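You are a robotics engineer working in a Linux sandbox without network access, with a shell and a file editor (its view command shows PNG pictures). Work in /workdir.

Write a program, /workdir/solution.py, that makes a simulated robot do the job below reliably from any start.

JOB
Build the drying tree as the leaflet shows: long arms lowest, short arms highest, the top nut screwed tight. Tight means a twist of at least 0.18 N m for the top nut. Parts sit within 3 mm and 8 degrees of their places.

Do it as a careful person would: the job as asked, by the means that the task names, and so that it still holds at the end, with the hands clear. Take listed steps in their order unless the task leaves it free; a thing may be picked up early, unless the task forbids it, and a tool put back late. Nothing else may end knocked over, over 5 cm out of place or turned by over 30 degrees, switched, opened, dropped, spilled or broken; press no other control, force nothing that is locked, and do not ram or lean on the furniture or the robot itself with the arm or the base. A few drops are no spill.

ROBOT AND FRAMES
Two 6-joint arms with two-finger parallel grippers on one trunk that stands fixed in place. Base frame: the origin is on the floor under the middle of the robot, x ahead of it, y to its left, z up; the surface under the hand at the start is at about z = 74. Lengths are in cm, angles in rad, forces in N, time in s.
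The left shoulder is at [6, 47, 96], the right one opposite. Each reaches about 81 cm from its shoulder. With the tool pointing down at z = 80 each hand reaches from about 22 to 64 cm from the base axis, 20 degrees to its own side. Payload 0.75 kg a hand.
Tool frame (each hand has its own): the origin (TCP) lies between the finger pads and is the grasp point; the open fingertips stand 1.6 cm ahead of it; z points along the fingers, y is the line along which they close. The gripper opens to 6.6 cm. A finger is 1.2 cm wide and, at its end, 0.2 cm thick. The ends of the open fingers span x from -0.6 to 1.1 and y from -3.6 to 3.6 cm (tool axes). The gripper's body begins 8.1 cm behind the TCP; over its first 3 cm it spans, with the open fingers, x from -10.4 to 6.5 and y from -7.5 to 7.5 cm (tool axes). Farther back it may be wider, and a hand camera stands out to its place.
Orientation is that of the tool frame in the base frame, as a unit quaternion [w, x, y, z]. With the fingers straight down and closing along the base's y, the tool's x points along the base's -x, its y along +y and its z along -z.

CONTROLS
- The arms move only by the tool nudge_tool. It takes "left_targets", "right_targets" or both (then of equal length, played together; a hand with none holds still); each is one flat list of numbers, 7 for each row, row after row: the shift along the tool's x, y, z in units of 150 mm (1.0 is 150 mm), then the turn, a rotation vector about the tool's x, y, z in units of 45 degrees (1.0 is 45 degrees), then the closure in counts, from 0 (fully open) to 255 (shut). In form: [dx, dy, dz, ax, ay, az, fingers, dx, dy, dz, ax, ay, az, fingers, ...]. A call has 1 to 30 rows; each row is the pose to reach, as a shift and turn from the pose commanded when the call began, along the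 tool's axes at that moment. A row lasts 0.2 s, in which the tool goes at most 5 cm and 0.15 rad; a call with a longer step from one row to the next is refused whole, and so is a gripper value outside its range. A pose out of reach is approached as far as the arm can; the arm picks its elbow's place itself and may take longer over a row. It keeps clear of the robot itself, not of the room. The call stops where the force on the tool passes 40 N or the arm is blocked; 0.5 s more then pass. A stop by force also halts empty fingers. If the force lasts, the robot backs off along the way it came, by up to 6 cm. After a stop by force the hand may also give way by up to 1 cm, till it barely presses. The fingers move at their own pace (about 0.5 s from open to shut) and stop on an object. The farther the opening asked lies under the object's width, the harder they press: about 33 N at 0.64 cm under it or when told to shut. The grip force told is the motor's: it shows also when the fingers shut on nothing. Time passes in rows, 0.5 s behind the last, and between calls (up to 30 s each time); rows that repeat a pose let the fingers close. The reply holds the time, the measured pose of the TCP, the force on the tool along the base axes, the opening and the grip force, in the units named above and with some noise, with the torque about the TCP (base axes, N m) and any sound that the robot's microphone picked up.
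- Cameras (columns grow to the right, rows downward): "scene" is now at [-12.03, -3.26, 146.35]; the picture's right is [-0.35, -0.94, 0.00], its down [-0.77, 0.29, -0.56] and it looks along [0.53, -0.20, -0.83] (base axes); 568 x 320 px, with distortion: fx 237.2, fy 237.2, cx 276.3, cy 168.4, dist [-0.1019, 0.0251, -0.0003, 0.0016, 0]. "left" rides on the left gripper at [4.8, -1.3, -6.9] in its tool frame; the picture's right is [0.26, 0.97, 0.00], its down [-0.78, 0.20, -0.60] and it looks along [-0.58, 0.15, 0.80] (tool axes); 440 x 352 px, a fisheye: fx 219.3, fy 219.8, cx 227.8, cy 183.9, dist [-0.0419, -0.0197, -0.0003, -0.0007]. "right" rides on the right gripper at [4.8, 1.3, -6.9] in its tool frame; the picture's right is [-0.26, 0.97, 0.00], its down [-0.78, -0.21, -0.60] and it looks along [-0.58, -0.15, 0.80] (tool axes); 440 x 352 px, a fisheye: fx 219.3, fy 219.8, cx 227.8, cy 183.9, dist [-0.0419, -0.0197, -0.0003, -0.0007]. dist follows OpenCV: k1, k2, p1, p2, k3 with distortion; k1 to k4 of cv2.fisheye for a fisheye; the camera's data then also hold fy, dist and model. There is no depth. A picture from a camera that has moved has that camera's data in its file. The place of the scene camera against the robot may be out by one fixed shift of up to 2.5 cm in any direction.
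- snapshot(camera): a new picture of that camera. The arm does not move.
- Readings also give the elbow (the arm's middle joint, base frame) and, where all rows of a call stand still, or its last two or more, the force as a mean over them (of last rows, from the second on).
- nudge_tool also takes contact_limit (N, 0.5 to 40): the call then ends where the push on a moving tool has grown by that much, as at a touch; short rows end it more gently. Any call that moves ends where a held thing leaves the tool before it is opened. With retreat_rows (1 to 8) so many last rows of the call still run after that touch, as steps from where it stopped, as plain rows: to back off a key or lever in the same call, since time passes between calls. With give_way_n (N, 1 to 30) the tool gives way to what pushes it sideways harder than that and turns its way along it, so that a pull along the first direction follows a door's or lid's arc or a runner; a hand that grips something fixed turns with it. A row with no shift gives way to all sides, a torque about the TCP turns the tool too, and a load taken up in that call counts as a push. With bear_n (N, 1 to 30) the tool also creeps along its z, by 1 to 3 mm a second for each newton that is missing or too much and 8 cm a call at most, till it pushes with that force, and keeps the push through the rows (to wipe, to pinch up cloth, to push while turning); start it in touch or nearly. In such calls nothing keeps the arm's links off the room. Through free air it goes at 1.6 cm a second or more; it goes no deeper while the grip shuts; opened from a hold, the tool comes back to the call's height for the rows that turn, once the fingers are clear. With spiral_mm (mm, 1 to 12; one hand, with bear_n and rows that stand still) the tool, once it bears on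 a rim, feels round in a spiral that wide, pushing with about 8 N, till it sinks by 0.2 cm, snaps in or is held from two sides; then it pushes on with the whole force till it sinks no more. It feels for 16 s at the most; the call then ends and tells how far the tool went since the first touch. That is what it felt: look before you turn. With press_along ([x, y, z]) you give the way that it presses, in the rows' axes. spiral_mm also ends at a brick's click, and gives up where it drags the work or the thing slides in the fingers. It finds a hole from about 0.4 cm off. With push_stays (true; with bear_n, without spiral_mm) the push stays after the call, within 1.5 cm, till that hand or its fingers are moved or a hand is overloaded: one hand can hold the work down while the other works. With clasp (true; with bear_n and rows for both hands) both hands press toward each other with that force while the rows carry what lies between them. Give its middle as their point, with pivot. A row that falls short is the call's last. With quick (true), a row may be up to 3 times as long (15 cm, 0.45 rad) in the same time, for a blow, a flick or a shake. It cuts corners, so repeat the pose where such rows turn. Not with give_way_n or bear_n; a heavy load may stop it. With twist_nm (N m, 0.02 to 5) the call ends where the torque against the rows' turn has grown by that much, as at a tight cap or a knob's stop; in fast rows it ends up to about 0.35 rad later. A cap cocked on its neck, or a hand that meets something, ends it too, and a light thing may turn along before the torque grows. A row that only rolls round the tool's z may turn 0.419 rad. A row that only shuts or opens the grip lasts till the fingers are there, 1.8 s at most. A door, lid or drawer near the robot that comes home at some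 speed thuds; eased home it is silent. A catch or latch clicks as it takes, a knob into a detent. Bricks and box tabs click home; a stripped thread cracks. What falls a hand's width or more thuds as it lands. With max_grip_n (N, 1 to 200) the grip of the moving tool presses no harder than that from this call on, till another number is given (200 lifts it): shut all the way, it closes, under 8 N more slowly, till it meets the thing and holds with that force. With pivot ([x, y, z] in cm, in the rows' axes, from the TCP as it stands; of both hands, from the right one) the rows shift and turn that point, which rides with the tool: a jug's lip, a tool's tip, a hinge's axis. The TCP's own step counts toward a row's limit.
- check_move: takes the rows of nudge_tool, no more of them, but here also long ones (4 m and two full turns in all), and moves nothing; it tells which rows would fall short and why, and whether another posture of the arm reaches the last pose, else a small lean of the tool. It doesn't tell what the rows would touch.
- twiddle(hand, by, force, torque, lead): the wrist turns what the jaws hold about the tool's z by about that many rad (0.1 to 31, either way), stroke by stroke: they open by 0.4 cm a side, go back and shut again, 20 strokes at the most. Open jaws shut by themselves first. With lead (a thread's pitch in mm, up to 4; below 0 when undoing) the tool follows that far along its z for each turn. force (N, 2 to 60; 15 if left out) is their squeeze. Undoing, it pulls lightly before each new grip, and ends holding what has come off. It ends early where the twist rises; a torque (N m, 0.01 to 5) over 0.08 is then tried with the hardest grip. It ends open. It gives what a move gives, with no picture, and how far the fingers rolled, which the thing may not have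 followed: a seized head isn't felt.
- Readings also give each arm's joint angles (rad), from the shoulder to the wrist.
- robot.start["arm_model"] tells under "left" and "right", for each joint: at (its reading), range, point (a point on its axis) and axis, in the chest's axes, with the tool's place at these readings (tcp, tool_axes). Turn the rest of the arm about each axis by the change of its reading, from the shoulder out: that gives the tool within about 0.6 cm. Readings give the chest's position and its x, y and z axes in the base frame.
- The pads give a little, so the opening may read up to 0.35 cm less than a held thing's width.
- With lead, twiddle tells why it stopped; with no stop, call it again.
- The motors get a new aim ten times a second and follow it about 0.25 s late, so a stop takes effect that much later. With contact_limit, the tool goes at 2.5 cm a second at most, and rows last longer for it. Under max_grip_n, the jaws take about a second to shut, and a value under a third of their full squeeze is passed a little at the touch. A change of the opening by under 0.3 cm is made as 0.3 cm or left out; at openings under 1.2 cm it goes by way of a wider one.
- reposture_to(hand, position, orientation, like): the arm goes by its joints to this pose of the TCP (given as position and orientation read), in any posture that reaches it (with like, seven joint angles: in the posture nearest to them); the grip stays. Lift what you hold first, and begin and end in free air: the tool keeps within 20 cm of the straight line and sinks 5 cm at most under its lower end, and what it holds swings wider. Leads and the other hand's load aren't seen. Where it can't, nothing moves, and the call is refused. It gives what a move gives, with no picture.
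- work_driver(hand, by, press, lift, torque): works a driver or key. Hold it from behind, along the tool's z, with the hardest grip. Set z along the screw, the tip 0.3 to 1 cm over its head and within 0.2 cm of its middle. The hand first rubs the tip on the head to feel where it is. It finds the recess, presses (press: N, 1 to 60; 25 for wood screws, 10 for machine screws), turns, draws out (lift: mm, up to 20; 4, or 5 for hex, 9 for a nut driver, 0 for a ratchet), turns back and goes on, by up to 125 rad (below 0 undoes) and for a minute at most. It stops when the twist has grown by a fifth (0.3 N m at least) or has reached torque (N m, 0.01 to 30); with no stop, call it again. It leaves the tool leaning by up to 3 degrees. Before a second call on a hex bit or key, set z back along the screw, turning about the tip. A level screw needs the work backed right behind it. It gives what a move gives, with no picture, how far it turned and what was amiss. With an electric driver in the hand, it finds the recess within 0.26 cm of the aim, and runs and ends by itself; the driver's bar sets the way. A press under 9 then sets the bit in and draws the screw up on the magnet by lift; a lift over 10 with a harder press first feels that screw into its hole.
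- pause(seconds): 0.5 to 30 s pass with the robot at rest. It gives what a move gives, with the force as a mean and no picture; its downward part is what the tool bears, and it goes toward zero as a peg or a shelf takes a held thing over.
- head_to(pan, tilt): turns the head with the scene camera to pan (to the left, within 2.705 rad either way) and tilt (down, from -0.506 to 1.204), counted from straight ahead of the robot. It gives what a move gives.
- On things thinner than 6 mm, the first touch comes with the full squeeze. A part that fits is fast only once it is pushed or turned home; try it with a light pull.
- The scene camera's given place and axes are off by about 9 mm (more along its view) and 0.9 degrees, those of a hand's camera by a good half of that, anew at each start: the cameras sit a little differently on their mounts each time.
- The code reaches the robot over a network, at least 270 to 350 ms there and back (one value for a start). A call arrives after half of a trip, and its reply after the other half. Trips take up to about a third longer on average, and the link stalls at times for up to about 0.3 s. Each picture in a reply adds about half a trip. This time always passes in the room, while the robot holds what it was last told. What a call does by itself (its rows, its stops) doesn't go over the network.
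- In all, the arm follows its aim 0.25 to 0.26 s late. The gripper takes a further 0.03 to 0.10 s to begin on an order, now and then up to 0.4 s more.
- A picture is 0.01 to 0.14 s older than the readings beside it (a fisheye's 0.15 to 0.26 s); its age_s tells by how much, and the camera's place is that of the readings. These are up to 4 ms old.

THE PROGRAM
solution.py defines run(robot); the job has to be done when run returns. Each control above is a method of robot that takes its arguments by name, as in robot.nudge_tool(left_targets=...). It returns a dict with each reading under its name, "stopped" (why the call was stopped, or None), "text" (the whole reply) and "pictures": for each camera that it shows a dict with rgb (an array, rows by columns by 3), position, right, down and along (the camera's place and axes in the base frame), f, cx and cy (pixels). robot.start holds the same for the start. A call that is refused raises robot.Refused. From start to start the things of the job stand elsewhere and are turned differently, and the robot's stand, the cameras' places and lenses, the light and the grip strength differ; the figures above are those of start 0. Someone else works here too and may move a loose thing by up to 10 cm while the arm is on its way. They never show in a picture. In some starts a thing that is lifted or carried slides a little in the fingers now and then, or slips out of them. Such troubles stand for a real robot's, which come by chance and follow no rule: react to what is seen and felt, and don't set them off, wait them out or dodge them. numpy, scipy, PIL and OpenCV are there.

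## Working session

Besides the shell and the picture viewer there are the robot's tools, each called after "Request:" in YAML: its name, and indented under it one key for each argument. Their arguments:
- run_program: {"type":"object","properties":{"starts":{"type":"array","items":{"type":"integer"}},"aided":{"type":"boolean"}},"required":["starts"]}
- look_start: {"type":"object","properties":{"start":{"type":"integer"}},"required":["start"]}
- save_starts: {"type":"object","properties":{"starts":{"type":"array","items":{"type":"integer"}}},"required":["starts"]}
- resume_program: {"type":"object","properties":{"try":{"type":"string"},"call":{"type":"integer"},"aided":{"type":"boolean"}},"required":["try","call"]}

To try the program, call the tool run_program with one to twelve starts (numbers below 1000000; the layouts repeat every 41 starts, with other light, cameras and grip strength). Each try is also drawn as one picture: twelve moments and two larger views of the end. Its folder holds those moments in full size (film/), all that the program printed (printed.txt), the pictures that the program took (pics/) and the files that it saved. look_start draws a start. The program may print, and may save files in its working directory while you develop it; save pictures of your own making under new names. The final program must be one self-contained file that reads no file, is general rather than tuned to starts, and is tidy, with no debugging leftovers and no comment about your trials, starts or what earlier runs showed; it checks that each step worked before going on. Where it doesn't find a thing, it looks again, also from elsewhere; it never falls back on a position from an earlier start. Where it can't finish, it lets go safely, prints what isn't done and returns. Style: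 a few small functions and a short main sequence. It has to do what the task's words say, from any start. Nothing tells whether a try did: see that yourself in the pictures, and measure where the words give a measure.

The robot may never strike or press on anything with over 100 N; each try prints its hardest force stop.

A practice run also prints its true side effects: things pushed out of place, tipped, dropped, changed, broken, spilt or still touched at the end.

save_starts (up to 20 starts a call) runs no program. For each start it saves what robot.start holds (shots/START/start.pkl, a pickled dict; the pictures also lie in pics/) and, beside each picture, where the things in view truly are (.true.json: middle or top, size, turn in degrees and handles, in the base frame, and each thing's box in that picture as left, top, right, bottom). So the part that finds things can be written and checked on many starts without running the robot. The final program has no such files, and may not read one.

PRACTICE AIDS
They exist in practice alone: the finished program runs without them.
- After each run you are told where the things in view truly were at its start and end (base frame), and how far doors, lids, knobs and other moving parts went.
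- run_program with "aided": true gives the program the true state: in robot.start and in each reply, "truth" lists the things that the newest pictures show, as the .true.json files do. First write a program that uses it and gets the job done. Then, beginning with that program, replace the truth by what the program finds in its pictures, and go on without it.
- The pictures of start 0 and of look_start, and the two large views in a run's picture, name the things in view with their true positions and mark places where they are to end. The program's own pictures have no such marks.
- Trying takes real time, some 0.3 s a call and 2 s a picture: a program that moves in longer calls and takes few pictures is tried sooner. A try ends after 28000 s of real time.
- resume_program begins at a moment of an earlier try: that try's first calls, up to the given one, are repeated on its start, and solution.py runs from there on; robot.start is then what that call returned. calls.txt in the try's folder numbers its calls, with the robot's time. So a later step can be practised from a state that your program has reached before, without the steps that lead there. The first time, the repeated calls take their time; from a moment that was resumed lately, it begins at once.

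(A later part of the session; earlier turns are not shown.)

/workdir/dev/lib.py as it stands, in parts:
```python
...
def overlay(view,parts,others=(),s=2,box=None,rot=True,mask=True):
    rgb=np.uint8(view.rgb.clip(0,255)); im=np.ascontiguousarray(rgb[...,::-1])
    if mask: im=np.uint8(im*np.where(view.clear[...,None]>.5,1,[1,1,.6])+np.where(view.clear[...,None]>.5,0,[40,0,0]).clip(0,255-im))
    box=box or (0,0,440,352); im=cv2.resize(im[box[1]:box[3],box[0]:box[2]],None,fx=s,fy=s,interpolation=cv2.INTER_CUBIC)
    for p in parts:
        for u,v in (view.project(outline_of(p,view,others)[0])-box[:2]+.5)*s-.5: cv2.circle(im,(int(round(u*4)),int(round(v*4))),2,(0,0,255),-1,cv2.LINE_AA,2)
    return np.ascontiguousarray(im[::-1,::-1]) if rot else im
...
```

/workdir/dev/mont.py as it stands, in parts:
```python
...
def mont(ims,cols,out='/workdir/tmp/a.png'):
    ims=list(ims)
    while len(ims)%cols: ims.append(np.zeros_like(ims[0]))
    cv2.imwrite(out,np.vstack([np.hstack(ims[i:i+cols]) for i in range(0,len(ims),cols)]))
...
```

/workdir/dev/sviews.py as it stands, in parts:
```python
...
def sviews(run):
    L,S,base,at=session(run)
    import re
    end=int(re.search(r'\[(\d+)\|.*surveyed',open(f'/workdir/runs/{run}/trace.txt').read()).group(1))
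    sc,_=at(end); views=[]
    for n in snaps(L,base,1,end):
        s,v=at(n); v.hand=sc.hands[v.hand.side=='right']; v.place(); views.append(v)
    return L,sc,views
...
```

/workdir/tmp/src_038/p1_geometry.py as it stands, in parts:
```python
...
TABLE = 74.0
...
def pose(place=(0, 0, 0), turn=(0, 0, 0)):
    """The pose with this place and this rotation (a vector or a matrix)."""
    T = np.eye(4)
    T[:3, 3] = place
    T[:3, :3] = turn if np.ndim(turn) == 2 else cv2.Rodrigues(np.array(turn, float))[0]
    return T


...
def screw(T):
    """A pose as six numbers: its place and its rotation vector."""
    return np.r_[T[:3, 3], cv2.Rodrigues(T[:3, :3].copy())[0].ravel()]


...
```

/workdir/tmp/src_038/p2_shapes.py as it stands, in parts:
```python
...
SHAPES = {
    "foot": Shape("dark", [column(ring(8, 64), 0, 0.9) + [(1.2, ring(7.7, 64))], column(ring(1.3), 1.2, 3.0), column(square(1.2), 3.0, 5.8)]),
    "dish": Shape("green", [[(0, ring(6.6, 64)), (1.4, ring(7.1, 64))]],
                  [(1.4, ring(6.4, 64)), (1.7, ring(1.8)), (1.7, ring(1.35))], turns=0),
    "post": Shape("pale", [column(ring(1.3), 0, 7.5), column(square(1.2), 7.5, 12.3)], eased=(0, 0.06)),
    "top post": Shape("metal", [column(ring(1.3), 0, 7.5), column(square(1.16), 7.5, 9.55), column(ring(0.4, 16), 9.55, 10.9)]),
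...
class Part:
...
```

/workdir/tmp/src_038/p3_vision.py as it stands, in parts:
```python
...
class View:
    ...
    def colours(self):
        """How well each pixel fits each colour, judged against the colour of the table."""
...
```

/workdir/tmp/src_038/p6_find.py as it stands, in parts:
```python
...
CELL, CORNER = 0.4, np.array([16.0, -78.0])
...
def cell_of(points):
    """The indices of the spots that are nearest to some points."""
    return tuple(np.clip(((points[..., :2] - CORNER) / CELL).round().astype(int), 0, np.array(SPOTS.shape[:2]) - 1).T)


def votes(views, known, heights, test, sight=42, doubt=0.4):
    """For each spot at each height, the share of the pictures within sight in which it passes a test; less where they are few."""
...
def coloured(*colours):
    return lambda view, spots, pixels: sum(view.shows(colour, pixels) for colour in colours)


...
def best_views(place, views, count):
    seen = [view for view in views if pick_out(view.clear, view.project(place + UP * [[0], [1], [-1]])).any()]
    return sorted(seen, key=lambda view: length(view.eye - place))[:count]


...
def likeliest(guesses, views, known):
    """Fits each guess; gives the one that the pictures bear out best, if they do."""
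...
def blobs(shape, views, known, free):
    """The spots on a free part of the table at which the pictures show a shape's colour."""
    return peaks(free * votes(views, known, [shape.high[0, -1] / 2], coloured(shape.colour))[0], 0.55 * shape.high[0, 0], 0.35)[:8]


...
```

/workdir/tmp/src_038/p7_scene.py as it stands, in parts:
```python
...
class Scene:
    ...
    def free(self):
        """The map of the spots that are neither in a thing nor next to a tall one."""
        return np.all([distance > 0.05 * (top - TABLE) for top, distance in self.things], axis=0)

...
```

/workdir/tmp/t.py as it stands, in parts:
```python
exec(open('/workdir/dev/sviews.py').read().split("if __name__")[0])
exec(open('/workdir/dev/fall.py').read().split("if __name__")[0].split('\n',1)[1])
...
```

Request:
run_program:
  starts: [29,30,31,32,33,34,35,36]

```text
start 29: the program ran to its end; ended at 3443 s after 1609 calls; force stops 0; side effects: none; picture: runs/038_start29/film.png
truly, at the start (base frame, cm): drying tree foot middle [41.4, -8.4, 76.9], turned 178.0 degrees; drip dish middle [53.7, 18.4, 74.8], turned -60.0 degrees; post middle [54.3, -24.5, 80.1], turned -115.0 degrees; hub middle [54.5, -1.3, 75.0], turned -85.0 degrees; long arm middle [31.2, 15.1, 76.5], turned 5.0 degrees; long arm middle [24.2, -9.5, 74.6], turned 107.0 degrees; long arm middle [32.5, 6.5, 74.6], turned -8.0 degrees; long arm middle [32.7, -27.7, 76.5], turned -1.0 degrees; post middle [54.7, -30.1, 80.1], turned -101.0 degrees; hub middle [46.0, -36.3, 75.0], turned 0.0 degrees; medium arm middle [29.1, 22.2, 76.5], turned 5.0 degrees; medium arm middle [31.1, -31.3, 76.5], turned -1.0 degrees; medium arm middle [28.8, 25.7, 76.5], turned 5.0 degrees; medium arm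 middle [31.1, -34.9, 76.5], turned -1.0 degrees; threaded top post middle [56.6, -35.2, 79.5], turned -94.0 degrees; hub middle [62.1, -46.4, 75.0], turned 177.0 degrees
truly, at the end (base frame, cm): drying tree foot middle [31.1, -8.0, 76.9], turned 174.0 degrees; drip dish middle [31.0, -8.1, 76.0], turned -35.0 degrees; post middle [31.1, -8.0, 92.6], turned -51.0 degrees; hub middle [31.1, -8.0, 85.5], turned 37.0 degrees; long arm middle [37.6, -16.6, 86.3], turned -53.0 degrees; long arm middle [22.5, -14.5, 86.3], turned -143.0 degrees; long arm middle [24.5, 0.6, 86.3], turned 127.0 degrees; long arm middle [39.6, -1.4, 86.3], turned 37.0 degrees; post middle [31.1, -8.0, 83.1], turned -98.0 degrees; hub middle [31.1, -8.0, 95.0], turned 172.0 degrees; medium arm middle [29.9, -17.2, 95.8], turned -98.0 degrees; medium arm middle [40.3, -9.2, 95.8], turned -8.0 degrees; medium arm middle [32.3, 1.3, 95.8], turned 82.0 degrees; medium arm middle [21.8, -6.7, 95.8], turned 172.0 degrees; threaded top post middle [31.1, -8.0, 101.5], turned -94.0 degrees; hub middle [31.1, -8.0, 104.5], turned 129.0 degrees
21 parts, tight True {'pecks': 24, 'troubles': 2}
[1609] end; real 4830 s, cpu 298 s, 306 MB

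start 30: the program ran to its end; ended at 2123 s after 904 calls; force stops 0; side effects: none; picture: runs/038_start30/film.png
truly, at the start (base frame, cm): drying tree foot middle [51.3, 0.4, 76.9], turned 107.0 degrees; drip dish middle [64.3, 21.6, 74.8], turned 25.0 degrees; post middle [57.5, -15.3, 80.1], turned -88.0 degrees; hub middle [51.6, -21.8, 75.0], turned 83.0 degrees; long arm middle [29.5, -0.6, 74.6], turned -9.0 degrees; long arm middle [36.0, -25.7, 76.5], turned -1.0 degrees; long arm middle [37.4, 24.3, 76.5], turned 1.0 degrees; long arm middle [35.9, -29.3, 76.5], turned -1.0 degrees; post middle [61.3, -22.3, 80.1], turned -81.0 degrees; hub middle [36.4, -59.1, 75.0], turned -62.0 degrees; medium arm middle [35.8, 27.9, 76.5], turned 1.0 degrees; medium arm middle [34.3, -32.8, 76.5], turned -1.0 degrees; medium arm middle [35.7, 31.5, 76.5], turned 1.0 degrees; medium arm middle [34.3, -36.4, 76.5], turned -1.0 degrees; threaded top post middle [68.6, -35.6, 79.5], turned -62.0 degrees; hub middle [52.5, -30.9, 75.0], turned 44.0 degrees
truly, at the end (base frame, cm): drying tree foot middle [31.0, -8.2, 76.9], turned 123.0 degrees; drip dish middle [64.3, 21.6, 74.8], turned 25.0 degrees; post middle [57.5, -15.3, 80.1], turned -88.0 degrees; hub middle [51.6, -21.8, 75.0], turned 83.0 degrees; long arm middle [54.3, -51.3, 74.6], turned -32.0 degrees; long arm middle [36.0, -25.7, 76.5], turned -1.0 degrees; long arm middle [37.4, 24.3, 76.5], turned 1.0 degrees; long arm middle [35.9, -29.3, 76.5], turned -1.0 degrees; post middle [61.3, -22.3, 80.1], turned -81.0 degrees; hub middle [36.4, -59.1, 75.0], turned -62.0 degrees; medium arm middle [35.8, 27.9, 76.5], turned 1.0 degrees; medium arm middle [34.3, -32.8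, 76.5], turned -1.0 degrees; medium arm middle [35.7, 31.5, 76.5], turned 1.0 degrees; medium arm middle [34.3, -36.4, 76.5], turned -1.0 degrees; threaded top post middle [68.6, -35.6, 79.5], turned -62.0 degrees; hub middle [52.5, -30.9, 75.0], turned 44.0 degrees
too many troubles, the last: no dish has been found
1 parts, tight False {'troubles': 6}
[904] end; real 2026 s, cpu 344 s, 403 MB

start 31: the program ran to its end; ended at 3164 s after 1480 calls; force stops 0; side effects: none; picture: runs/038_start31/film.png
truly, at the start (base frame, cm): drying tree foot middle [40.3, -11.1, 76.9], turned 56.0 degrees; drip dish middle [54.2, 34.0, 74.8], turned -15.0 degrees; post middle [63.5, -22.5, 80.1], turned -105.0 degrees; hub middle [56.6, -13.3, 75.0], turned 103.0 degrees; long arm middle [33.1, 17.5, 76.5], turned -9.0 degrees; long arm middle [33.3, -27.4, 76.5], turned 1.0 degrees; long arm middle [33.7, 21.0, 76.5], turned -9.0 degrees; long arm middle [33.4, -31.0, 76.5], turned 1.0 degrees; post middle [56.0, -21.9, 80.1], turned -70.0 degrees; hub middle [49.3, -28.9, 75.0], turned -106.0 degrees; medium arm middle [32.7, 24.8, 76.5], turned -9.0 degrees; medium arm middle [32.0, -34.6, 76.5], turned 1.0 degrees; medium arm middle [33.3, 28.4, 76.5], turned -9.0 degrees; medium arm middle [32.1, -38.2, 76.5], turned 1.0 degrees; threaded top post middle [56.6, -42.4, 79.5], turned -64.0 degrees; hub middle [47.2, -42.4, 75.0], turned 71.0 degrees
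truly, at the end (base frame, cm): drying tree foot middle [30.4, -7.6, 76.9], turned 36.0 degrees; drip dish middle [30.5, -7.7, 76.0], turned -130.0 degrees; post middle [30.4, -7.6, 92.6], turned -99.0 degrees; hub middle [30.4, -7.6, 104.5], turned 171.0 degrees; long arm middle [32.1, 3.1, 86.3], turned 81.0 degrees; long arm middle [28.7, -18.3, 86.3], turned -99.0 degrees; long arm middle [19.7, -5.9, 86.3], turned 171.0 degrees; hub middle [30.4, -7.6, 85.5], turned -9.0 degrees; medium arm middle [25.1, 0.1, 95.8], turned 124.0 degrees; medium arm middle [38.1, -2.3, 95.8], turned 34.0 degrees; medium arm middle [22.7, -12.9, 95.8], turned -146.0 degrees; medium arm middle [35.6, -15.3, 95.8], turned -56.0 degrees; threaded top post middle [30.4, -7.6, 101.5], turned -142.0 degrees; hub middle [30.4, -7.6, 95.0], turned 34.0 degrees; short arm middle [31.6, 0.1, 105.4], turned 81.0 degrees; short arm middle [22.7, -6.4, 105.4], turned 171.0 degrees
21 parts, tight True {'pecks': 24}
[1480] end; real 4556 s, cpu 271 s, 303 MB

start 32: the program ran to its end; ended at 3488 s after 1690 calls; force stops 0; side effects: none; picture: runs/038_start32/film.png
truly, at the start (base frame, cm): drying tree foot middle [47.9, 2.8, 76.9], turned 91.0 degrees; drip dish middle [50.4, 32.5, 74.8], turned -74.0 degrees; post middle [53.9, -10.2, 80.1], turned -119.0 degrees; hub middle [56.3, -33.5, 75.0], turned 0.0 degrees; long arm middle [29.5, 27.0, 76.5], turned -1.0 degrees; long arm middle [37.1, -41.2, 74.6], turned -21.0 degrees; long arm middle [29.6, 30.6, 76.5], turned -1.0 degrees; long arm middle [29.7, 10.8, 74.6], turned 120.0 degrees; post middle [63.3, -10.3, 80.1], turned -58.0 degrees; hub middle [26.6, 5.9, 75.0], turned -130.0 degrees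; medium arm middle [28.1, 34.2, 76.5], turned -1.0 degrees; medium arm middle [28.4, -18.7, 76.5], turned 6.0 degrees; medium arm middle [47.0, 44.4, 74.6], turned 0.0 degrees; medium arm middle [28.7, -22.3, 76.5], turned 6.0 degrees; threaded top post middle [47.8, -13.8, 79.5], turned -59.0 degrees; hub middle [48.4, -24.7, 75.0], turned -49.0 degrees
truly, at the end (base frame, cm): drying tree foot middle [31.3, 7.7, 76.9], turned 98.0 degrees; drip dish middle [31.4, 7.7, 76.0], turned -126.0 degrees; post middle [31.3, 7.7, 83.1], turned -84.0 degrees; hub middle [31.4, 7.7, 85.5], turned 141.0 degrees; long arm middle [38.1, 16.2, 86.3], turned 52.0 degrees; long arm middle [22.9, 14.4, 86.3], turned 141.0 degrees; long arm middle [24.6, -0.8, 86.3], turned -129.0 degrees; long arm middle [39.8, 0.9, 86.3], turned -38.0 degrees; post middle [31.3, 7.7, 92.6], turned -128.0 degrees; hub middle [31.3, 7.7, 104.5], turned 142.0 degrees; medium arm middle [40.6, 8.6, 95.8], turned 6.0 degrees; medium arm middle [32.3, -1.6, 95.8], turned -84.0 degrees; medium arm middle [30.4, 17.0, 95.8], turned 96.0 degrees; medium arm middle [22.1, 6.8, 95.8], turned -174.0 degrees; threaded top post middle [31.3, 7.7, 101.5], turned -81.0 degrees; hub middle [31.3, 7.7, 95.0], turned -84.0 degrees
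21 parts, tight True {'pecks': 26, 'troubles': 2}
[1690] end; real 4886 s, cpu 309 s, 306 MB

start 33: the program ran to its end; ended at 2904 s after 1395 calls; force stops 0; side effects: none; picture: runs/038_start33/film.png
truly, at the start (base frame, cm): drying tree foot middle [43.9, 2.4, 76.9], turned -6.0 degrees; drip dish middle [55.8, 21.7, 74.8], turned -83.0 degrees; post middle [54.4, -14.5, 80.1], turned -96.0 degrees; hub middle [53.0, -21.0, 75.0], turned -86.0 degrees; long arm middle [33.9, 18.0, 76.5], turned -24.0 degrees; long arm middle [36.3, -25.3, 76.5], turned -2.0 degrees; long arm middle [35.4, 21.3, 76.5], turned -24.0 degrees; long arm middle [37.3, -14.1, 74.6], turned -27.0 degrees; post middle [55.4, -34.6, 80.1], turned -74.0 degrees; hub middle [59.1, -46.6, 75.0], turned 98.0 degrees; medium arm middle [35.5, 25.2, 76.5], turned -24.0 degrees; medium arm middle [34.6, -32.5, 76.5], turned -2.0 degrees; medium arm middle [36.9, 28.4, 76.5], turned -24.0 degrees; medium arm middle [48.0, -53.3, 74.6], turned -116.0 degrees; threaded top post middle [47.8, -35.3, 79.5], turned -62.0 degrees; hub middle [68.8, -41.4, 75.0], turned -13.0 degrees
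truly, at the end (base frame, cm): drying tree foot middle [31.0, -8.4, 76.9], turned -12.0 degrees; drip dish middle [30.9, -8.5, 76.0], turned 143.0 degrees; post middle [30.9, -8.4, 92.6], turned -55.0 degrees; hub middle [30.9, -8.4, 95.0], turned -98.0 degrees; long arm middle [25.2, 0.7, 86.3], turned 122.0 degrees; long arm middle [36.8, -17.5, 86.3], turned -58.0 degrees; long arm middle [40.1, -2.6, 86.3], turned 32.0 degrees; long arm middle [21.8, -14.2, 86.3], turned -148.0 degrees; post middle [30.9, -8.4, 83.1], turned 78.0 degrees; hub middle [31.0, -8.4, 85.5], turned 122.0 degrees; medium arm middle [32.2, 0.8, 95.8], turned 82.0 degrees; medium arm middle [29.7, -17.6, 95.8], turned -98.0 degrees; medium arm middle [21.7, -7.2, 95.8], turned 172.0 degrees; medium arm middle [40.2, -9.6, 95.8], turned -8.0 degrees; threaded top post middle [30.9, -8.4, 101.5], turned 172.0 degrees; hub middle [30.9, -8.4, 104.5], turned 125.0 degrees
21 parts, tight True {'pecks': 27, 'troubles': 1}
[1395] end; real 4246 s, cpu 257 s, 304 MB

start 34: the program ran to its end; ended at 3406 s after 1570 calls; force stops 0; side effects: none; picture: runs/038_start34/film.png
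truly, at the start (base frame, cm): drying tree foot middle [48.4, 0.5, 76.9], turned 136.0 degrees; drip dish middle [48.7, 44.4, 74.8], turned 158.0 degrees; post middle [48.1, -20.4, 80.1], turned -110.0 degrees; hub middle [25.8, -5.9, 75.0], turned 135.0 degrees; long arm middle [31.5, 27.0, 76.5], turned 0.0 degrees; long arm middle [28.9, -14.6, 76.5], turned 3.0 degrees; long arm middle [30.4, 17.1, 74.6], turned 2.0 degrees; long arm middle [29.1, -18.2, 76.5], turned 3.0 degrees; post middle [57.9, -20.7, 80.1], turned -78.0 degrees; hub middle [50.3, -42.5, 75.0], turned -57.0 degrees; medium arm middle [30.0, 34.2, 76.5], turned 0.0 degrees; medium arm middle [43.8, -30.5, 74.6], turned 142.0 degrees; medium arm middle [30.0, 37.8, 76.5], turned 0.0 degrees; medium arm middle [27.9, -25.5, 76.5], turned 3.0 degrees; threaded top post middle [55.9, -27.9, 79.5], turned -118.0 degrees; hub middle [63.2, -34.1, 75.0], turned 95.0 degrees
truly, at the end (base frame, cm): drying tree foot middle [31.1, 7.9, 76.9], turned 144.0 degrees; drip dish middle [31.1, 8.0, 76.0], turned 91.0 degrees; post middle [31.1, 7.9, 83.1], turned 53.0 degrees; hub middle [31.1, 7.9, 85.5], turned -82.0 degrees; long arm middle [29.5, 18.6, 86.3], turned 98.0 degrees; long arm middle [41.8, 9.5, 86.3], turned 8.0 degrees; long arm middle [20.4, 6.3, 86.3], turned -172.0 degrees; long arm middle [32.7, -2.8, 86.3], turned -82.0 degrees; post middle [31.1, 7.9, 92.6], turned -80.0 degrees; hub middle [31.1, 7.9, 95.0], turned 53.0 degrees; medium arm middle [36.7, 15.3, 95.8], turned 53.0 degrees; medium arm middle [38.6, 2.3, 95.8], turned -37.0 degrees; medium arm middle [25.5, 0.5, 95.8], turned -127.0 degrees; medium arm middle [23.7, 13.5, 95.8], turned 143.0 degrees; threaded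 top post middle [31.1, 7.9, 101.4], turned 57.0 degrees; hub middle [31.1, 7.9, 104.5], turned -170.0 degrees
21 parts, tight True {'troubles': 1, 'pecks': 32}
[1570] end; real 4834 s, cpu 318 s, 305 MB

start 35: the program ran to its end; ended at 3133 s after 1468 calls; force stops 0; side effects: none; picture: runs/038_start35/film.png
truly, at the start (base frame, cm): drying tree foot middle [44.3, -9.4, 76.9], turned 179.0 degrees; drip dish middle [55.3, 12.9, 74.8], turned 177.0 degrees; post middle [57.3, -24.0, 80.1], turned -76.0 degrees; hub middle [60.8, -7.5, 75.0], turned -174.0 degrees; long arm middle [35.2, 16.7, 76.5], turned 3.0 degrees; long arm middle [49.3, -41.9, 74.6], turned 80.0 degrees; long arm middle [35.0, 20.3, 76.5], turned 3.0 degrees; long arm middle [36.0, -28.2, 76.5], turned -5.0 degrees; post middle [63.3, -23.9, 80.1], turned -85.0 degrees; hub middle [61.6, -45.6, 75.0], turned 129.0 degrees; medium arm middle [33.3, 23.8, 76.5], turned 3.0 degrees; medium arm middle [45.6, -23.0, 74.6], turned 169.0 degrees; medium arm middle [37.4, 6.6, 74.6], turned 17.0 degrees; medium arm middle [33.8, -35.2, 76.5], turned -5.0 degrees; threaded top post middle [59.5, -35.7, 79.5], turned -111.0 degrees; hub middle [44.5, -53.6, 75.0], turned 8.0 degrees
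truly, at the end (base frame, cm): drying tree foot middle [30.2, -7.7, 76.9], turned 178.0 degrees; drip dish middle [30.2, -7.8, 76.0], turned 142.0 degrees; post middle [30.2, -7.7, 83.1], turned -93.0 degrees; hub middle [30.2, -7.8, 95.0], turned -92.0 degrees; long arm middle [22.8, 0.1, 86.3], turned 133.0 degrees; long arm middle [22.3, -15.2, 86.3], turned -137.0 degrees; long arm middle [38.1, -0.4, 86.3], turned 43.0 degrees; long arm middle [37.6, -15.6, 86.3], turned -47.0 degrees; post middle [30.2, -7.7, 92.6], turned -46.0 degrees; hub middle [30.2, -7.7, 104.5], turned -136.0 degrees; medium arm middle [20.9, -7.5, 95.8], turned 178.0 degrees; medium arm middle [29.9, -17.1, 95.8], turned -92.0 degrees; medium arm middle [39.5, -8.0, 95.8], turned -2.0 degrees; medium arm middle [30.4, 1.6, 95.8], turned 88.0 degrees; threaded top post middle [30.2, -7.7, 101.5], turned -179.0 degrees; hub middle [30.2, -7.7, 85.5], turned -47.0 degrees
21 parts, tight True {'pecks': 26}
[1468] end; real 4630 s, cpu 324 s, 355 MB

start 36: the program ran to its end; ended at 3374 s after 1553 calls; force stops 0; side effects: none; picture: runs/038_start36/film.png
truly, at the start (base frame, cm): drying tree foot middle [41.8, -16.0, 76.9], turned -4.0 degrees; drip dish middle [52.9, 19.5, 74.8], turned 79.0 degrees; post middle [58.4, -18.1, 80.1], turned -74.0 degrees; hub middle [58.1, -7.3, 75.0], turned -11.0 degrees; long arm middle [31.1, 2.1, 74.6], turned 2.0 degrees; long arm middle [41.3, -30.2, 76.5], turned -3.0 degrees; long arm middle [33.7, 18.8, 76.5], turned -7.0 degrees; long arm middle [39.0, -59.0, 74.6], turned 6.0 degrees; post middle [60.8, -31.7, 80.1], turned -78.0 degrees; hub middle [52.0, -39.2, 75.0], turned -90.0 degrees; medium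 arm middle [32.7, 22.6, 76.5], turned -7.0 degrees; medium arm middle [39.5, -37.4, 76.5], turned -3.0 degrees; medium arm middle [33.2, 26.2, 76.5], turned -7.0 degrees; medium arm middle [39.3, -41.0, 76.5], turned -3.0 degrees; threaded top post middle [58.4, -45.6, 79.5], turned -115.0 degrees; hub middle [48.9, -49.9, 75.0], turned -85.0 degrees
truly, at the end (base frame, cm): drying tree foot middle [31.6, -11.7, 76.9], turned -11.0 degrees; drip dish middle [31.5, -11.7, 76.0], turned -52.0 degrees; post middle [31.6, -11.7, 92.6], turned -144.0 degrees; hub middle [31.6, -11.7, 85.5], turned -56.0 degrees; long arm middle [40.6, -5.7, 86.3], turned 34.0 degrees; long arm middle [37.6, -20.7, 86.3], turned -56.0 degrees; long arm middle [25.6, -2.7, 86.3], turned 124.0 degrees; long arm middle [22.6, -17.7, 86.3], turned -146.0 degrees; post middle [31.6, -11.7, 83.1], turned -11.0 degrees; hub middle [31.6, -11.7, 104.5], turned 36.0 degrees; medium arm middle [22.4, -10.4, 95.8], turned 172.0 degrees; medium arm middle [30.3, -20.9, 95.8], turned -98.0 degrees; medium arm middle [32.9, -2.5, 95.8], turned 82.0 degrees; threaded top post middle [31.6, -11.7, 101.5], turned 173.0 degrees; hub middle [31.6, -11.7, 95.0], turned -98.0 degrees; short arm middle [27.0, -5.4, 105.4], turned 126.0 degrees
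21 parts, tight True {'pecks': 25}
[1553] end; real 4957 s, cpu 272 s, 305 MB
```

```bash
cd /workdir; for s in 29 30 32 33 34; do echo "== $s"; grep -n -B3 -A3 -E "TROUBLE|surveyed" runs/038_start$s/trace.txt | cut -c1-190 | head -n 26; done; ls runs/038_start29 runs/038_start29/film
```

```text
== 29
1:[89|196s|82c] surveyed, missing {}
2-[89|196s|82c] 1 foot
3-[89|196s|89c]   site [31.12 -7.87  0.61] from [41.36 -8.49 -0.07]
4-[89|196s|89c]   take long arm@24,-10,75(up -0.0) right tilt 35 w1.2 - at [3.  0.2 0.6]
--
92-[401|846s|134c]       near long arm [-0.   -0.04 -0.01] [-0.1 -0.1  0.5] share 0.81/3
93-[404|851s|135c]       near long arm [-0.03 -0.03  0.03] [-0.2  0.1  0.1] share 0.80/4
94-[407|857s|135c]     taken pad off [0.04 0.13 0.  ] turn [ 0.  -0.9 -0. ] w 1.07
95:[408|860s|135c] TROUBLE Dropped: the long arm has slipped from the left hand  <build add_part fetch lift glide shift play>
96-[443|955s|139c]   tree moved [-0.18  0.03 -0.02] [-1.   1.1 -0.1] share 0.70/5
97-[443|955s|140c]   looked again, missing {}
98-[443|955s|140c] 6 long arm
--
146-[596|1270s|165c]       near long arm [-0.   -0.01 -0.  ] [0.6 0.  0.1] share 0.82/4
147-[599|1276s|165c]     taken pad off [0.11 0.14 0.  ] turn [ 0.  -1.2  0. ] w 1.07
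148-[601|1278s|165c]       hold share 0.72/1 pad [-0.02 -0.06  0.02] turn [ 0.   1.9 -0.1] w 1.07
149:[602|1282s|166c] TROUBLE Dropped: the long arm has slipped from the right hand  <build add_part fetch hand_over travel follow play>
150-[618|1322s|169c]   looked again, missing {}
151-[618|1322s|169c] 8 long arm
152-[618|1322s|169c]   take long arm@70,-55,75(up -1.0) right tilt 14 w1.2 - at [ 3.  -0.   0.3]
== 30
1:[156|420s|122c] surveyed, missing {'dish': 1}
2-[156|420s|122c] 1 foot
3-[156|420s|128c]   site [31.12 -7.87  0.61] from [51.42  0.66  0.32]
4-[156|420s|128c]   take long arm@30,-0,75(up -0.0) right tilt 0 w1.2 - at [5.5 0.3 0.6]
--
42-[307|758s|154c]       near foot [-0.    0.   -0.02] [-0.1  0.1  3.3] share 0.83/3
43-[307|758s|154c]   dragged to [30.88 -7.83  2.03] goal [31.12 -7.87  0.61]
44-[307|758s|154c] 2 dish
45:[307|758s|157c] TROUBLE Trouble: no dish has been found  <build add_part fetch>
46-[375|917s|173c]   tree moved [-0.01  0.12  0.07] [-0.2 -0.5 -0.5] share 0.85/5
47-[375|917s|174c]   looked again, missing {'dish': 1}
48-[382|939s|176c]     height left -0.00 share 0.00 views 3
--
61-[408|991s|185c]       near foot [-0.    0.02  0.01] [-0.  -0.3  0.3] share 0.74/3
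62-[408|991s|185c]   dragged to [31.3  -7.78  2.1 ] goal [31.12 -7.87  2.18]
63-[408|991s|185c] 2 dish
64:[408|991s|187c] TROUBLE Trouble: no dish has been found  <build add_part fetch>
65-[478|1148s|203c]   tree moved [-0.07  0.11  0.04] [-0.1  0.2 -1.7] share 0.84/5
66-[478|1148s|204c]   looked again, missing {'dish': 1}
67-[484|1170s|206c]     height left -0.00 share 0.00 views 3
--
80-[510|1222s|215c]       near foot [ 0.    0.01 -0.01] [ 0.1 -0.  -1.9] share 0.84/3
81-[510|1222s|215c]   dragged to [31.27 -7.83  2.06] goal [31.12 -7.87  2.18]
82-[510|1222s|215c] 2 dish
83:[510|1222s|218c] TROUBLE Trouble: no dish has been found  <build add_part fetch>
84-[571|1357s|234c]   tree moved [-0.05  0.08  0.06] [-0.1 -0.  -0.1] share 0.83/5
== 32
1:[92|193s|64c] surveyed, missing {}
2-[92|193s|64c] 1 foot
3-[92|193s|84c]   site [31.12  7.87  0.18] from [47.69  3.25  0.05]
4-[92|193s|85c]   take hub@26,6,75 left tilt 0 w5.9 fit at [ 0.  -0.   1.2]
--
147-[589|1203s|172c]     slid [0.65 0.08 0.18] [-0.2 -0.7  0.2] F [ 4.  -5.7  5. ]
148-[593|1209s|173c]     height left 0.04 share 0.07 views 1
149-[597|1214s|174c]     height left -0.44 share 0.07 views 3
150:[597|1214s|174c] TROUBLE Lost: the long arm has not stayed on the tree  <build add_part put_on push_home>
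151-[626|1292s|178c]   tree moved [-0.09  0.13 -0.07] [ 0.5  0.8 -0.1] share 0.66/5
152-[626|1292s|181c]   looked again, missing {}
153-[626|1292s|181c] 7 long arm
--
212-[801|1652s|204c]   take post@63,-10,80 right tilt 34 w1.2 fit at [-0.   0.   9.5]
213-[805|1660s|205c]       near post [ 0.22  0.13 -0.06] [ 0.3 -0.4  4.5] share 0.78/1
214-[809|1666s|206c]       near post [ 0.03 -0.01  0.12] [-0.2 -0.2  1.1] share 0.78/3
215:[809|1666s|206c] TROUBLE NoWay: the post cannot be taken as it lies now  <build add_part fetch lift take_from_table take before>
216-[869|1792s|220c]   tree moved [ 0.16 -0.12 -0.3 ] [-0.1 -0.3 -0.2] share 0.67/5
217-[869|1792s|220c]   looked again, missing {}
218-[869|1792s|220c] 9 post
== 33
1:[87|189s|66c] surveyed, missing {}
2-[87|189s|66c] 1 foot
3-[87|189s|72c]   site [31.12 -7.87  1.39] from [43.68  3.07  1.46]
4-[87|189s|72c]   take long arm@37,-14,75(up 0.0) right tilt 0 w1.2 - at [14.8  0.3  0.6]
--
62-[307|655s|103c]     height left -0.07 share 0.70 views 1
63-[307|655s|103c] 4 hub
64-[307|655s|104c]   take hub@59,-46,75 right tilt 0 w5.9 fit at [0.  0.  1.2]
65:[313|671s|105c] TROUBLE Lost: the hub is not where it was seen  <build add_part fetch lift take_from_table take examine find_near>
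66-[329|711s|110c]   looked again, missing {}
67-[329|711s|110c] 4 hub
68-[329|711s|112c]   take hub@60,-40,75 right tilt 0 w5.9 fit at [0.  0.  1.2]
== 34
1:[89|199s|65c] surveyed, missing {}
2-[89|199s|65c] 1 foot
3-[89|199s|84c]   site [31.12  7.87  0.96] from [48.22  0.58  0.79]
4-[89|199s|84c]   take long arm@30,17,75(up -0.0) left tilt 0 w1.2 - at [3.  0.2 0.6]
5:[93|240s|85c] TROUBLE Lost: the long arm is not where it was seen  <build place_foot clear_away lift take_from_table take examine find_near>
6-[125|328s|89c]   looked again, missing {}
7-[125|328s|89c] 1 foot
8-[125|328s|104c]   site [31.12  7.87  0.96] from [48.22  0.58  0.79]
runs/038_start29:
calls.txt
film
film.png
log.pkl
pics
printed.txt
solution.py
start.pkl
states.pkl
trace.txt

runs/038_start29/film:
00_0s.png
01_80s.png
02_135s.png
03_306s.png
04_585s.png
05_891s.png
06_1098s.png
07_1500s.png
08_2052s.png
09_2661s.png
10_2950s.png
11_3443s.png
```

View /workdir/runs/038_start30/film.png

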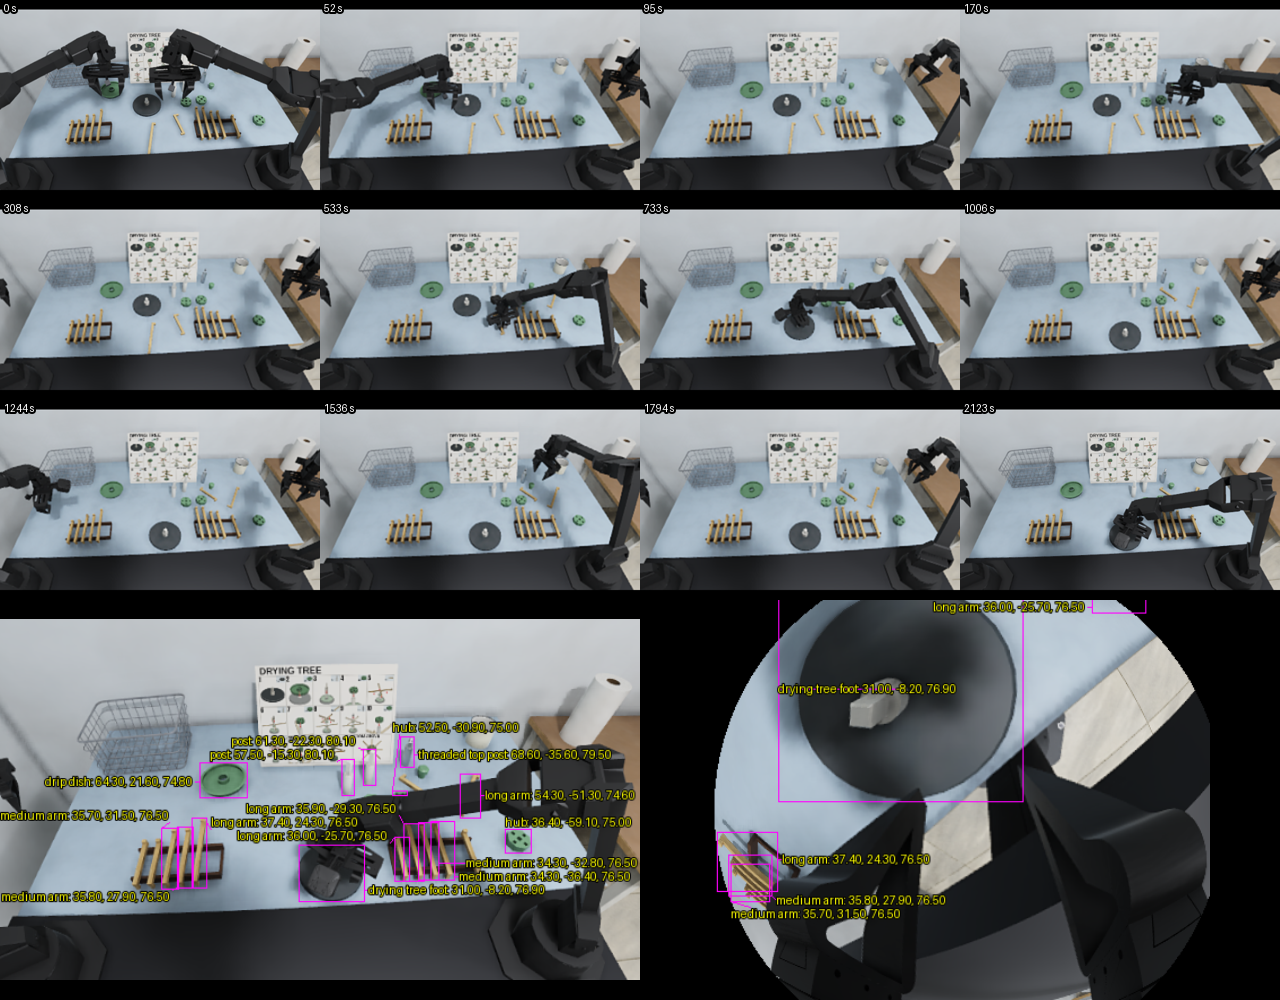

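```bash
cd /workdir && cat dev/lib.py dev/sviews.py dev/see.py
```

```text
import glob,pickle,sys,time
sys.path.insert(0,'/workdir/dev')
from mont import load,mont,crop
for _f in sorted(glob.glob('/workdir/src/p[1-9]*.py')): exec(compile(open(_f).read(),_f,'exec'))
np.set_printoptions(suppress=True,linewidth=200,precision=2)
class Stub:
    def __init__(s,run): s.start=pickle.load(open(f'/workdir/runs/{run}/start.pkl','rb'))
def overlay(view,parts,others=(),s=2,box=None,rot=True,mask=True):
    rgb=np.uint8(view.rgb.clip(0,255)); im=np.ascontiguousarray(rgb[...,::-1])
    if mask: im=np.uint8(im*np.where(view.clear[...,None]>.5,1,[1,1,.6])+np.where(view.clear[...,None]>.5,0,[40,0,0]).clip(0,255-im))
    box=box or (0,0,440,352); im=cv2.resize(im[box[1]:box[3],box[0]:box[2]],None,fx=s,fy=s,interpolation=cv2.INTER_CUBIC)
    for p in parts:
        for u,v in (view.project(outline_of(p,view,others)[0])-box[:2]+.5)*s-.5: cv2.circle(im,(int(round(u*4)),int(round(v*4))),2,(0,0,255),-1,cv2.LINE_AA,2)
    return np.ascontiguousarray(im[::-1,::-1]) if rot else im
NAMES={'drying tree foot':'foot','drip dish':'dish','threaded top post':'top post','top nut':'nut'}
def truth_of(L):
    T={}
    for n,k,r in L:
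        for t in r.get('truth',[]): T[(t['name'],tuple(t['centre']))]=t
    return list(T.values())
def survey_views(run):
    L=load(run); R=Stub(run); hands=[Hand(R,s) for s in ('left','right')]
    pics=[(hands[k['camera']=='right'],r['pictures'][k['camera']]) for n,k,r in L if n=='snapshot' and k['camera']!='scene']
    for h in hands:
        vs=[View(p,h) for g,p in pics if g is h]; h.white,h.vivid=palette(vs); h.mount=true_mount(vs)
    return L,hands,[View(p,h) for h,p in pics]
def truth_parts(L,kinds=('foot','dish','hub','post','top post','nut')):
    out=[]
    for t in truth_of(L):
        k=NAMES.get(t['name'],t['name'])
        if k in kinds: out.append(Part(k,pose([*t['centre'][:2],TABLE],(0,0,np.radians(t['yaw'])))))
    return out
def topmap(parts,share=None,s=2):
    im=np.zeros((190*s,391*s,3),np.uint8) if share is None else cv2.resize(np.uint8(np.clip(share,0,1)*255),None,fx=s,fy=s,interpolation=cv2.INTER_NEAREST)
    for p in parts:
        for x,y in ((carry(p.T,p.shape.points[::2])[:,:2]-CORNER)/CELL+.5)*s:
            if 0<=x<190*s and 0<=y<391*s: im[int(x),int(y)]=(255,255,255)
    return np.ascontiguousarray(im[::-1,::-1])
def compare(P,L):
    out=[]
    for t in truth_of(L):
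        k=NAMES.get(t['name'],t['name']); c=[p for p in P if p.kind==k]
        if k not in SHAPES: continue
        if not c: out.append(f'MISSING {k}'); continue
        p=min(c,key=lambda p:length(p.middle-t['centre'])); d=p.middle-t['centre']; tilt=np.degrees(np.arccos(np.clip(p.T[2,2],-1,1)))
        yaw=(np.degrees(np.arctan2(p.T[1,0],p.T[0,0]))-t['yaw']-45*('post' in k)); per=360/max(p.shape.turns,1); yaw=(yaw+per/2)%per-per/2 if p.shape.turns else 0
        if length(d[:2])>1.8 or abs(d[2])>.35 or abs(tilt-t['tilt'])>8 or abs(yaw)>7: out.append(f"BAD {k} {t['centre']} d={d} tilt {tilt:.0f}/{t['tilt']} yaw {yaw:.0f}")
    return out
def session(run):
    """scene factory for a logged run: at(n) -> (scene, view or None)"""
    ns=globals(); L=load(run); S=pickle.load(open(f'/workdir/runs/{run}/states.pkl','rb')); base=max(S)-len(L); R=Stub(run)
    def at(n):
        sc=Scene(R); set_state(sc,S[n]); name,k,r=L[n-base-1]; v=None
        if name=='snapshot': h=sc.hands[k['camera']=='right']; sc.robot=type('R',(),{'snapshot':staticmethod(lambda camera:r)}); v=sc.look(h)
        return sc,v
    return L,S,base,at
exec(open('/workdir/dev/t0.py').read())
_s=open('/workdir/dev/logbot.py').read(); exec(_s[:_s.index('_look = Scene.look')])
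def surveyed(run):
    L,hands,views=survey_views(run); S=pickle.load(open(f'/workdir/runs/{run}/states.pkl','rb')); st=S[max(S)]
    for h,d in zip(hands,st['hands']): h.offset=d['offset']
    for v in views: v.place()
    return L,hands,views,[Part(*p) for p in st['parts']]
def shot(v,parts=(),others=(),held=None,box=(130,90,330,290),s=3,label=''):
    im=overlay(v,parts,others,s=s,box=box,mask=False); H,W=im.shape[:2]
    if held:
        for u,w in (v.inside.project(outline_of(held,v.inside)[0])-box[:2]+.5)*s-.5: cv2.circle(im,(W-1-int(round(u)),H-1-int(round(w))),1,(255,0,0),-1)
    cv2.putText(im,str(label),(4,20),0,.7,(0,255,255),2); return im
def snaps(L,base,a,b): return [n for n in range(max(a,base+1),min(b,base+len(L))+1) if L[n-base-1][0]=='snapshot']
exec(open('/workdir/dev/lib.py').read())
def sviews(run):
    L,S,base,at=session(run)
    import re
    end=int(re.search(r'\[(\d+)\|.*surveyed',open(f'/workdir/runs/{run}/trace.txt').read()).group(1))
    sc,_=at(end); views=[]
    for n in snaps(L,base,1,end):
        s,v=at(n); v.hand=sc.hands[v.hand.side=='right']; v.place(); views.append(v)
    return L,sc,views
if __name__=='__main__':
  ims=[]
  for run in ('034_start16','034_start14','034_start12'):
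    L,sc,views=sviews(run)
    G=np.moveaxis(np.indices((200,500)),0,-1)*.44+[8,-110]
    acc=np.zeros((200,500,3)); wt=np.zeros((200,500))+1e-9
    for v in views:
        s=layer(TABLE,G.reshape(-1,2)); px=v.project(s); w=(pick_out(v.clear,px)*(30/length(s-v.eye))**6).reshape(wt.shape)
        acc+=w[...,None]*pick_out(v.rgb,px).reshape(acc.shape); wt+=w
    im=np.ascontiguousarray(np.uint8((acc/wt[...,None]).clip(0,255))[...,::-1])
    im=cv2.resize(im,None,fx=2,fy=2)
    for y in (-90,-78,-66,66,78,90): c=int((y+110)/.44*2); im[:,c]=(0,0,255)
    ims.append(im[::-1,::-1]); del L,views
  cv2.imwrite('/workdir/tmp/a.png',np.vstack(ims))
"""see.py RUN:n,n ... -> tmp/a.png"""
exec(open('/workdir/dev/lib.py').read())
import os
ims=[]; box=eval(os.environ.get('BOX','(130,90,330,290)')); s=int(os.environ.get('S',2))
for arg in sys.argv[1:]:
    run,ns=arg.split(':'); L,S,base,at=session(run)
    ns=snaps(L,base,*map(int,ns.split('-'))) if '-' in ns else map(int,ns.split(','))
    for n in ns:
        sc,v=at(n); h=v.hand
        ims.append(shot(v,[p for p in sc.parts if p is not h.held and length(p.middle-v.eye)<30],[p for p in sc.parts if p is not h.held],h.held and Part(h.held.kind,h.hold),box,s,n))
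mont(ims,int(os.environ.get('C',4)))
```

```bash
cd /workdir && cat > tmp/d1.py <<'E'
exec(open('/workdir/dev/sviews.py').read().split("if __name__")[0])
L,sc,views=sviews('038_start30')
print([(h.white,h.vivid,np.degrees(h.offset)) for h in sc.hands])
share=votes(views,sc.parts,[.7],coloured('green'))[0]; c=cell_of(np.array([64.3,21.6]))
print('vote',share[c],ndimage.gaussian_filter(share,.55*7.1/CELL)[c],'free',sc.free[c], blobs(SHAPES['dish'],views,sc.parts,True),blobs(SHAPES['dish'],views,sc.parts,sc.free))
g=Part('dish',pose((64.3,21.6,TABLE))); print(likeliest([g],views,sc.parts),g.share,screw(g.T))
for s in blobs(SHAPES['dish'],views,sc.parts,sc.free):
    g2=Part('dish',pose((*s,TABLE))); print(likeliest([g2],views,sc.parts),g2.share,screw(g2.T))
vs=best_views(g.middle,views,4)
mont([overlay(v,[g],s=1,mask=False) for v in vs]+[np.ascontiguousarray(np.repeat(v.colours['green'][::-1,::-1,None],3,2)) for v in vs],4)
E
python3 tmp/d1.py
```

```text
[(array([152.79, 177.1 , 197.42], dtype=float32), np.float32(0.84981465), array([-1.12, -0.15, -0.62,  1.19,  2.34, -1.56])), (array([168.15, 183.51, 193.22], dtype=float32), np.float32(0.8682707), array([ 0.17,  0.09, -0.72, -0.08,  0.2 ,  0.71]))]
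vote 0.6043515442894303 0.7992297179694097 free False [[64.8 22. ]] [[62.  22.4]]
<__main__.Part object at 0x7fa8d69e6cf0> 0.9057705905193284 [64.22 22.08 74.02 -0.    0.    0.01]
None 0.25763866685625475 [63.07 22.2  74.    0.   -0.    0.03]
```

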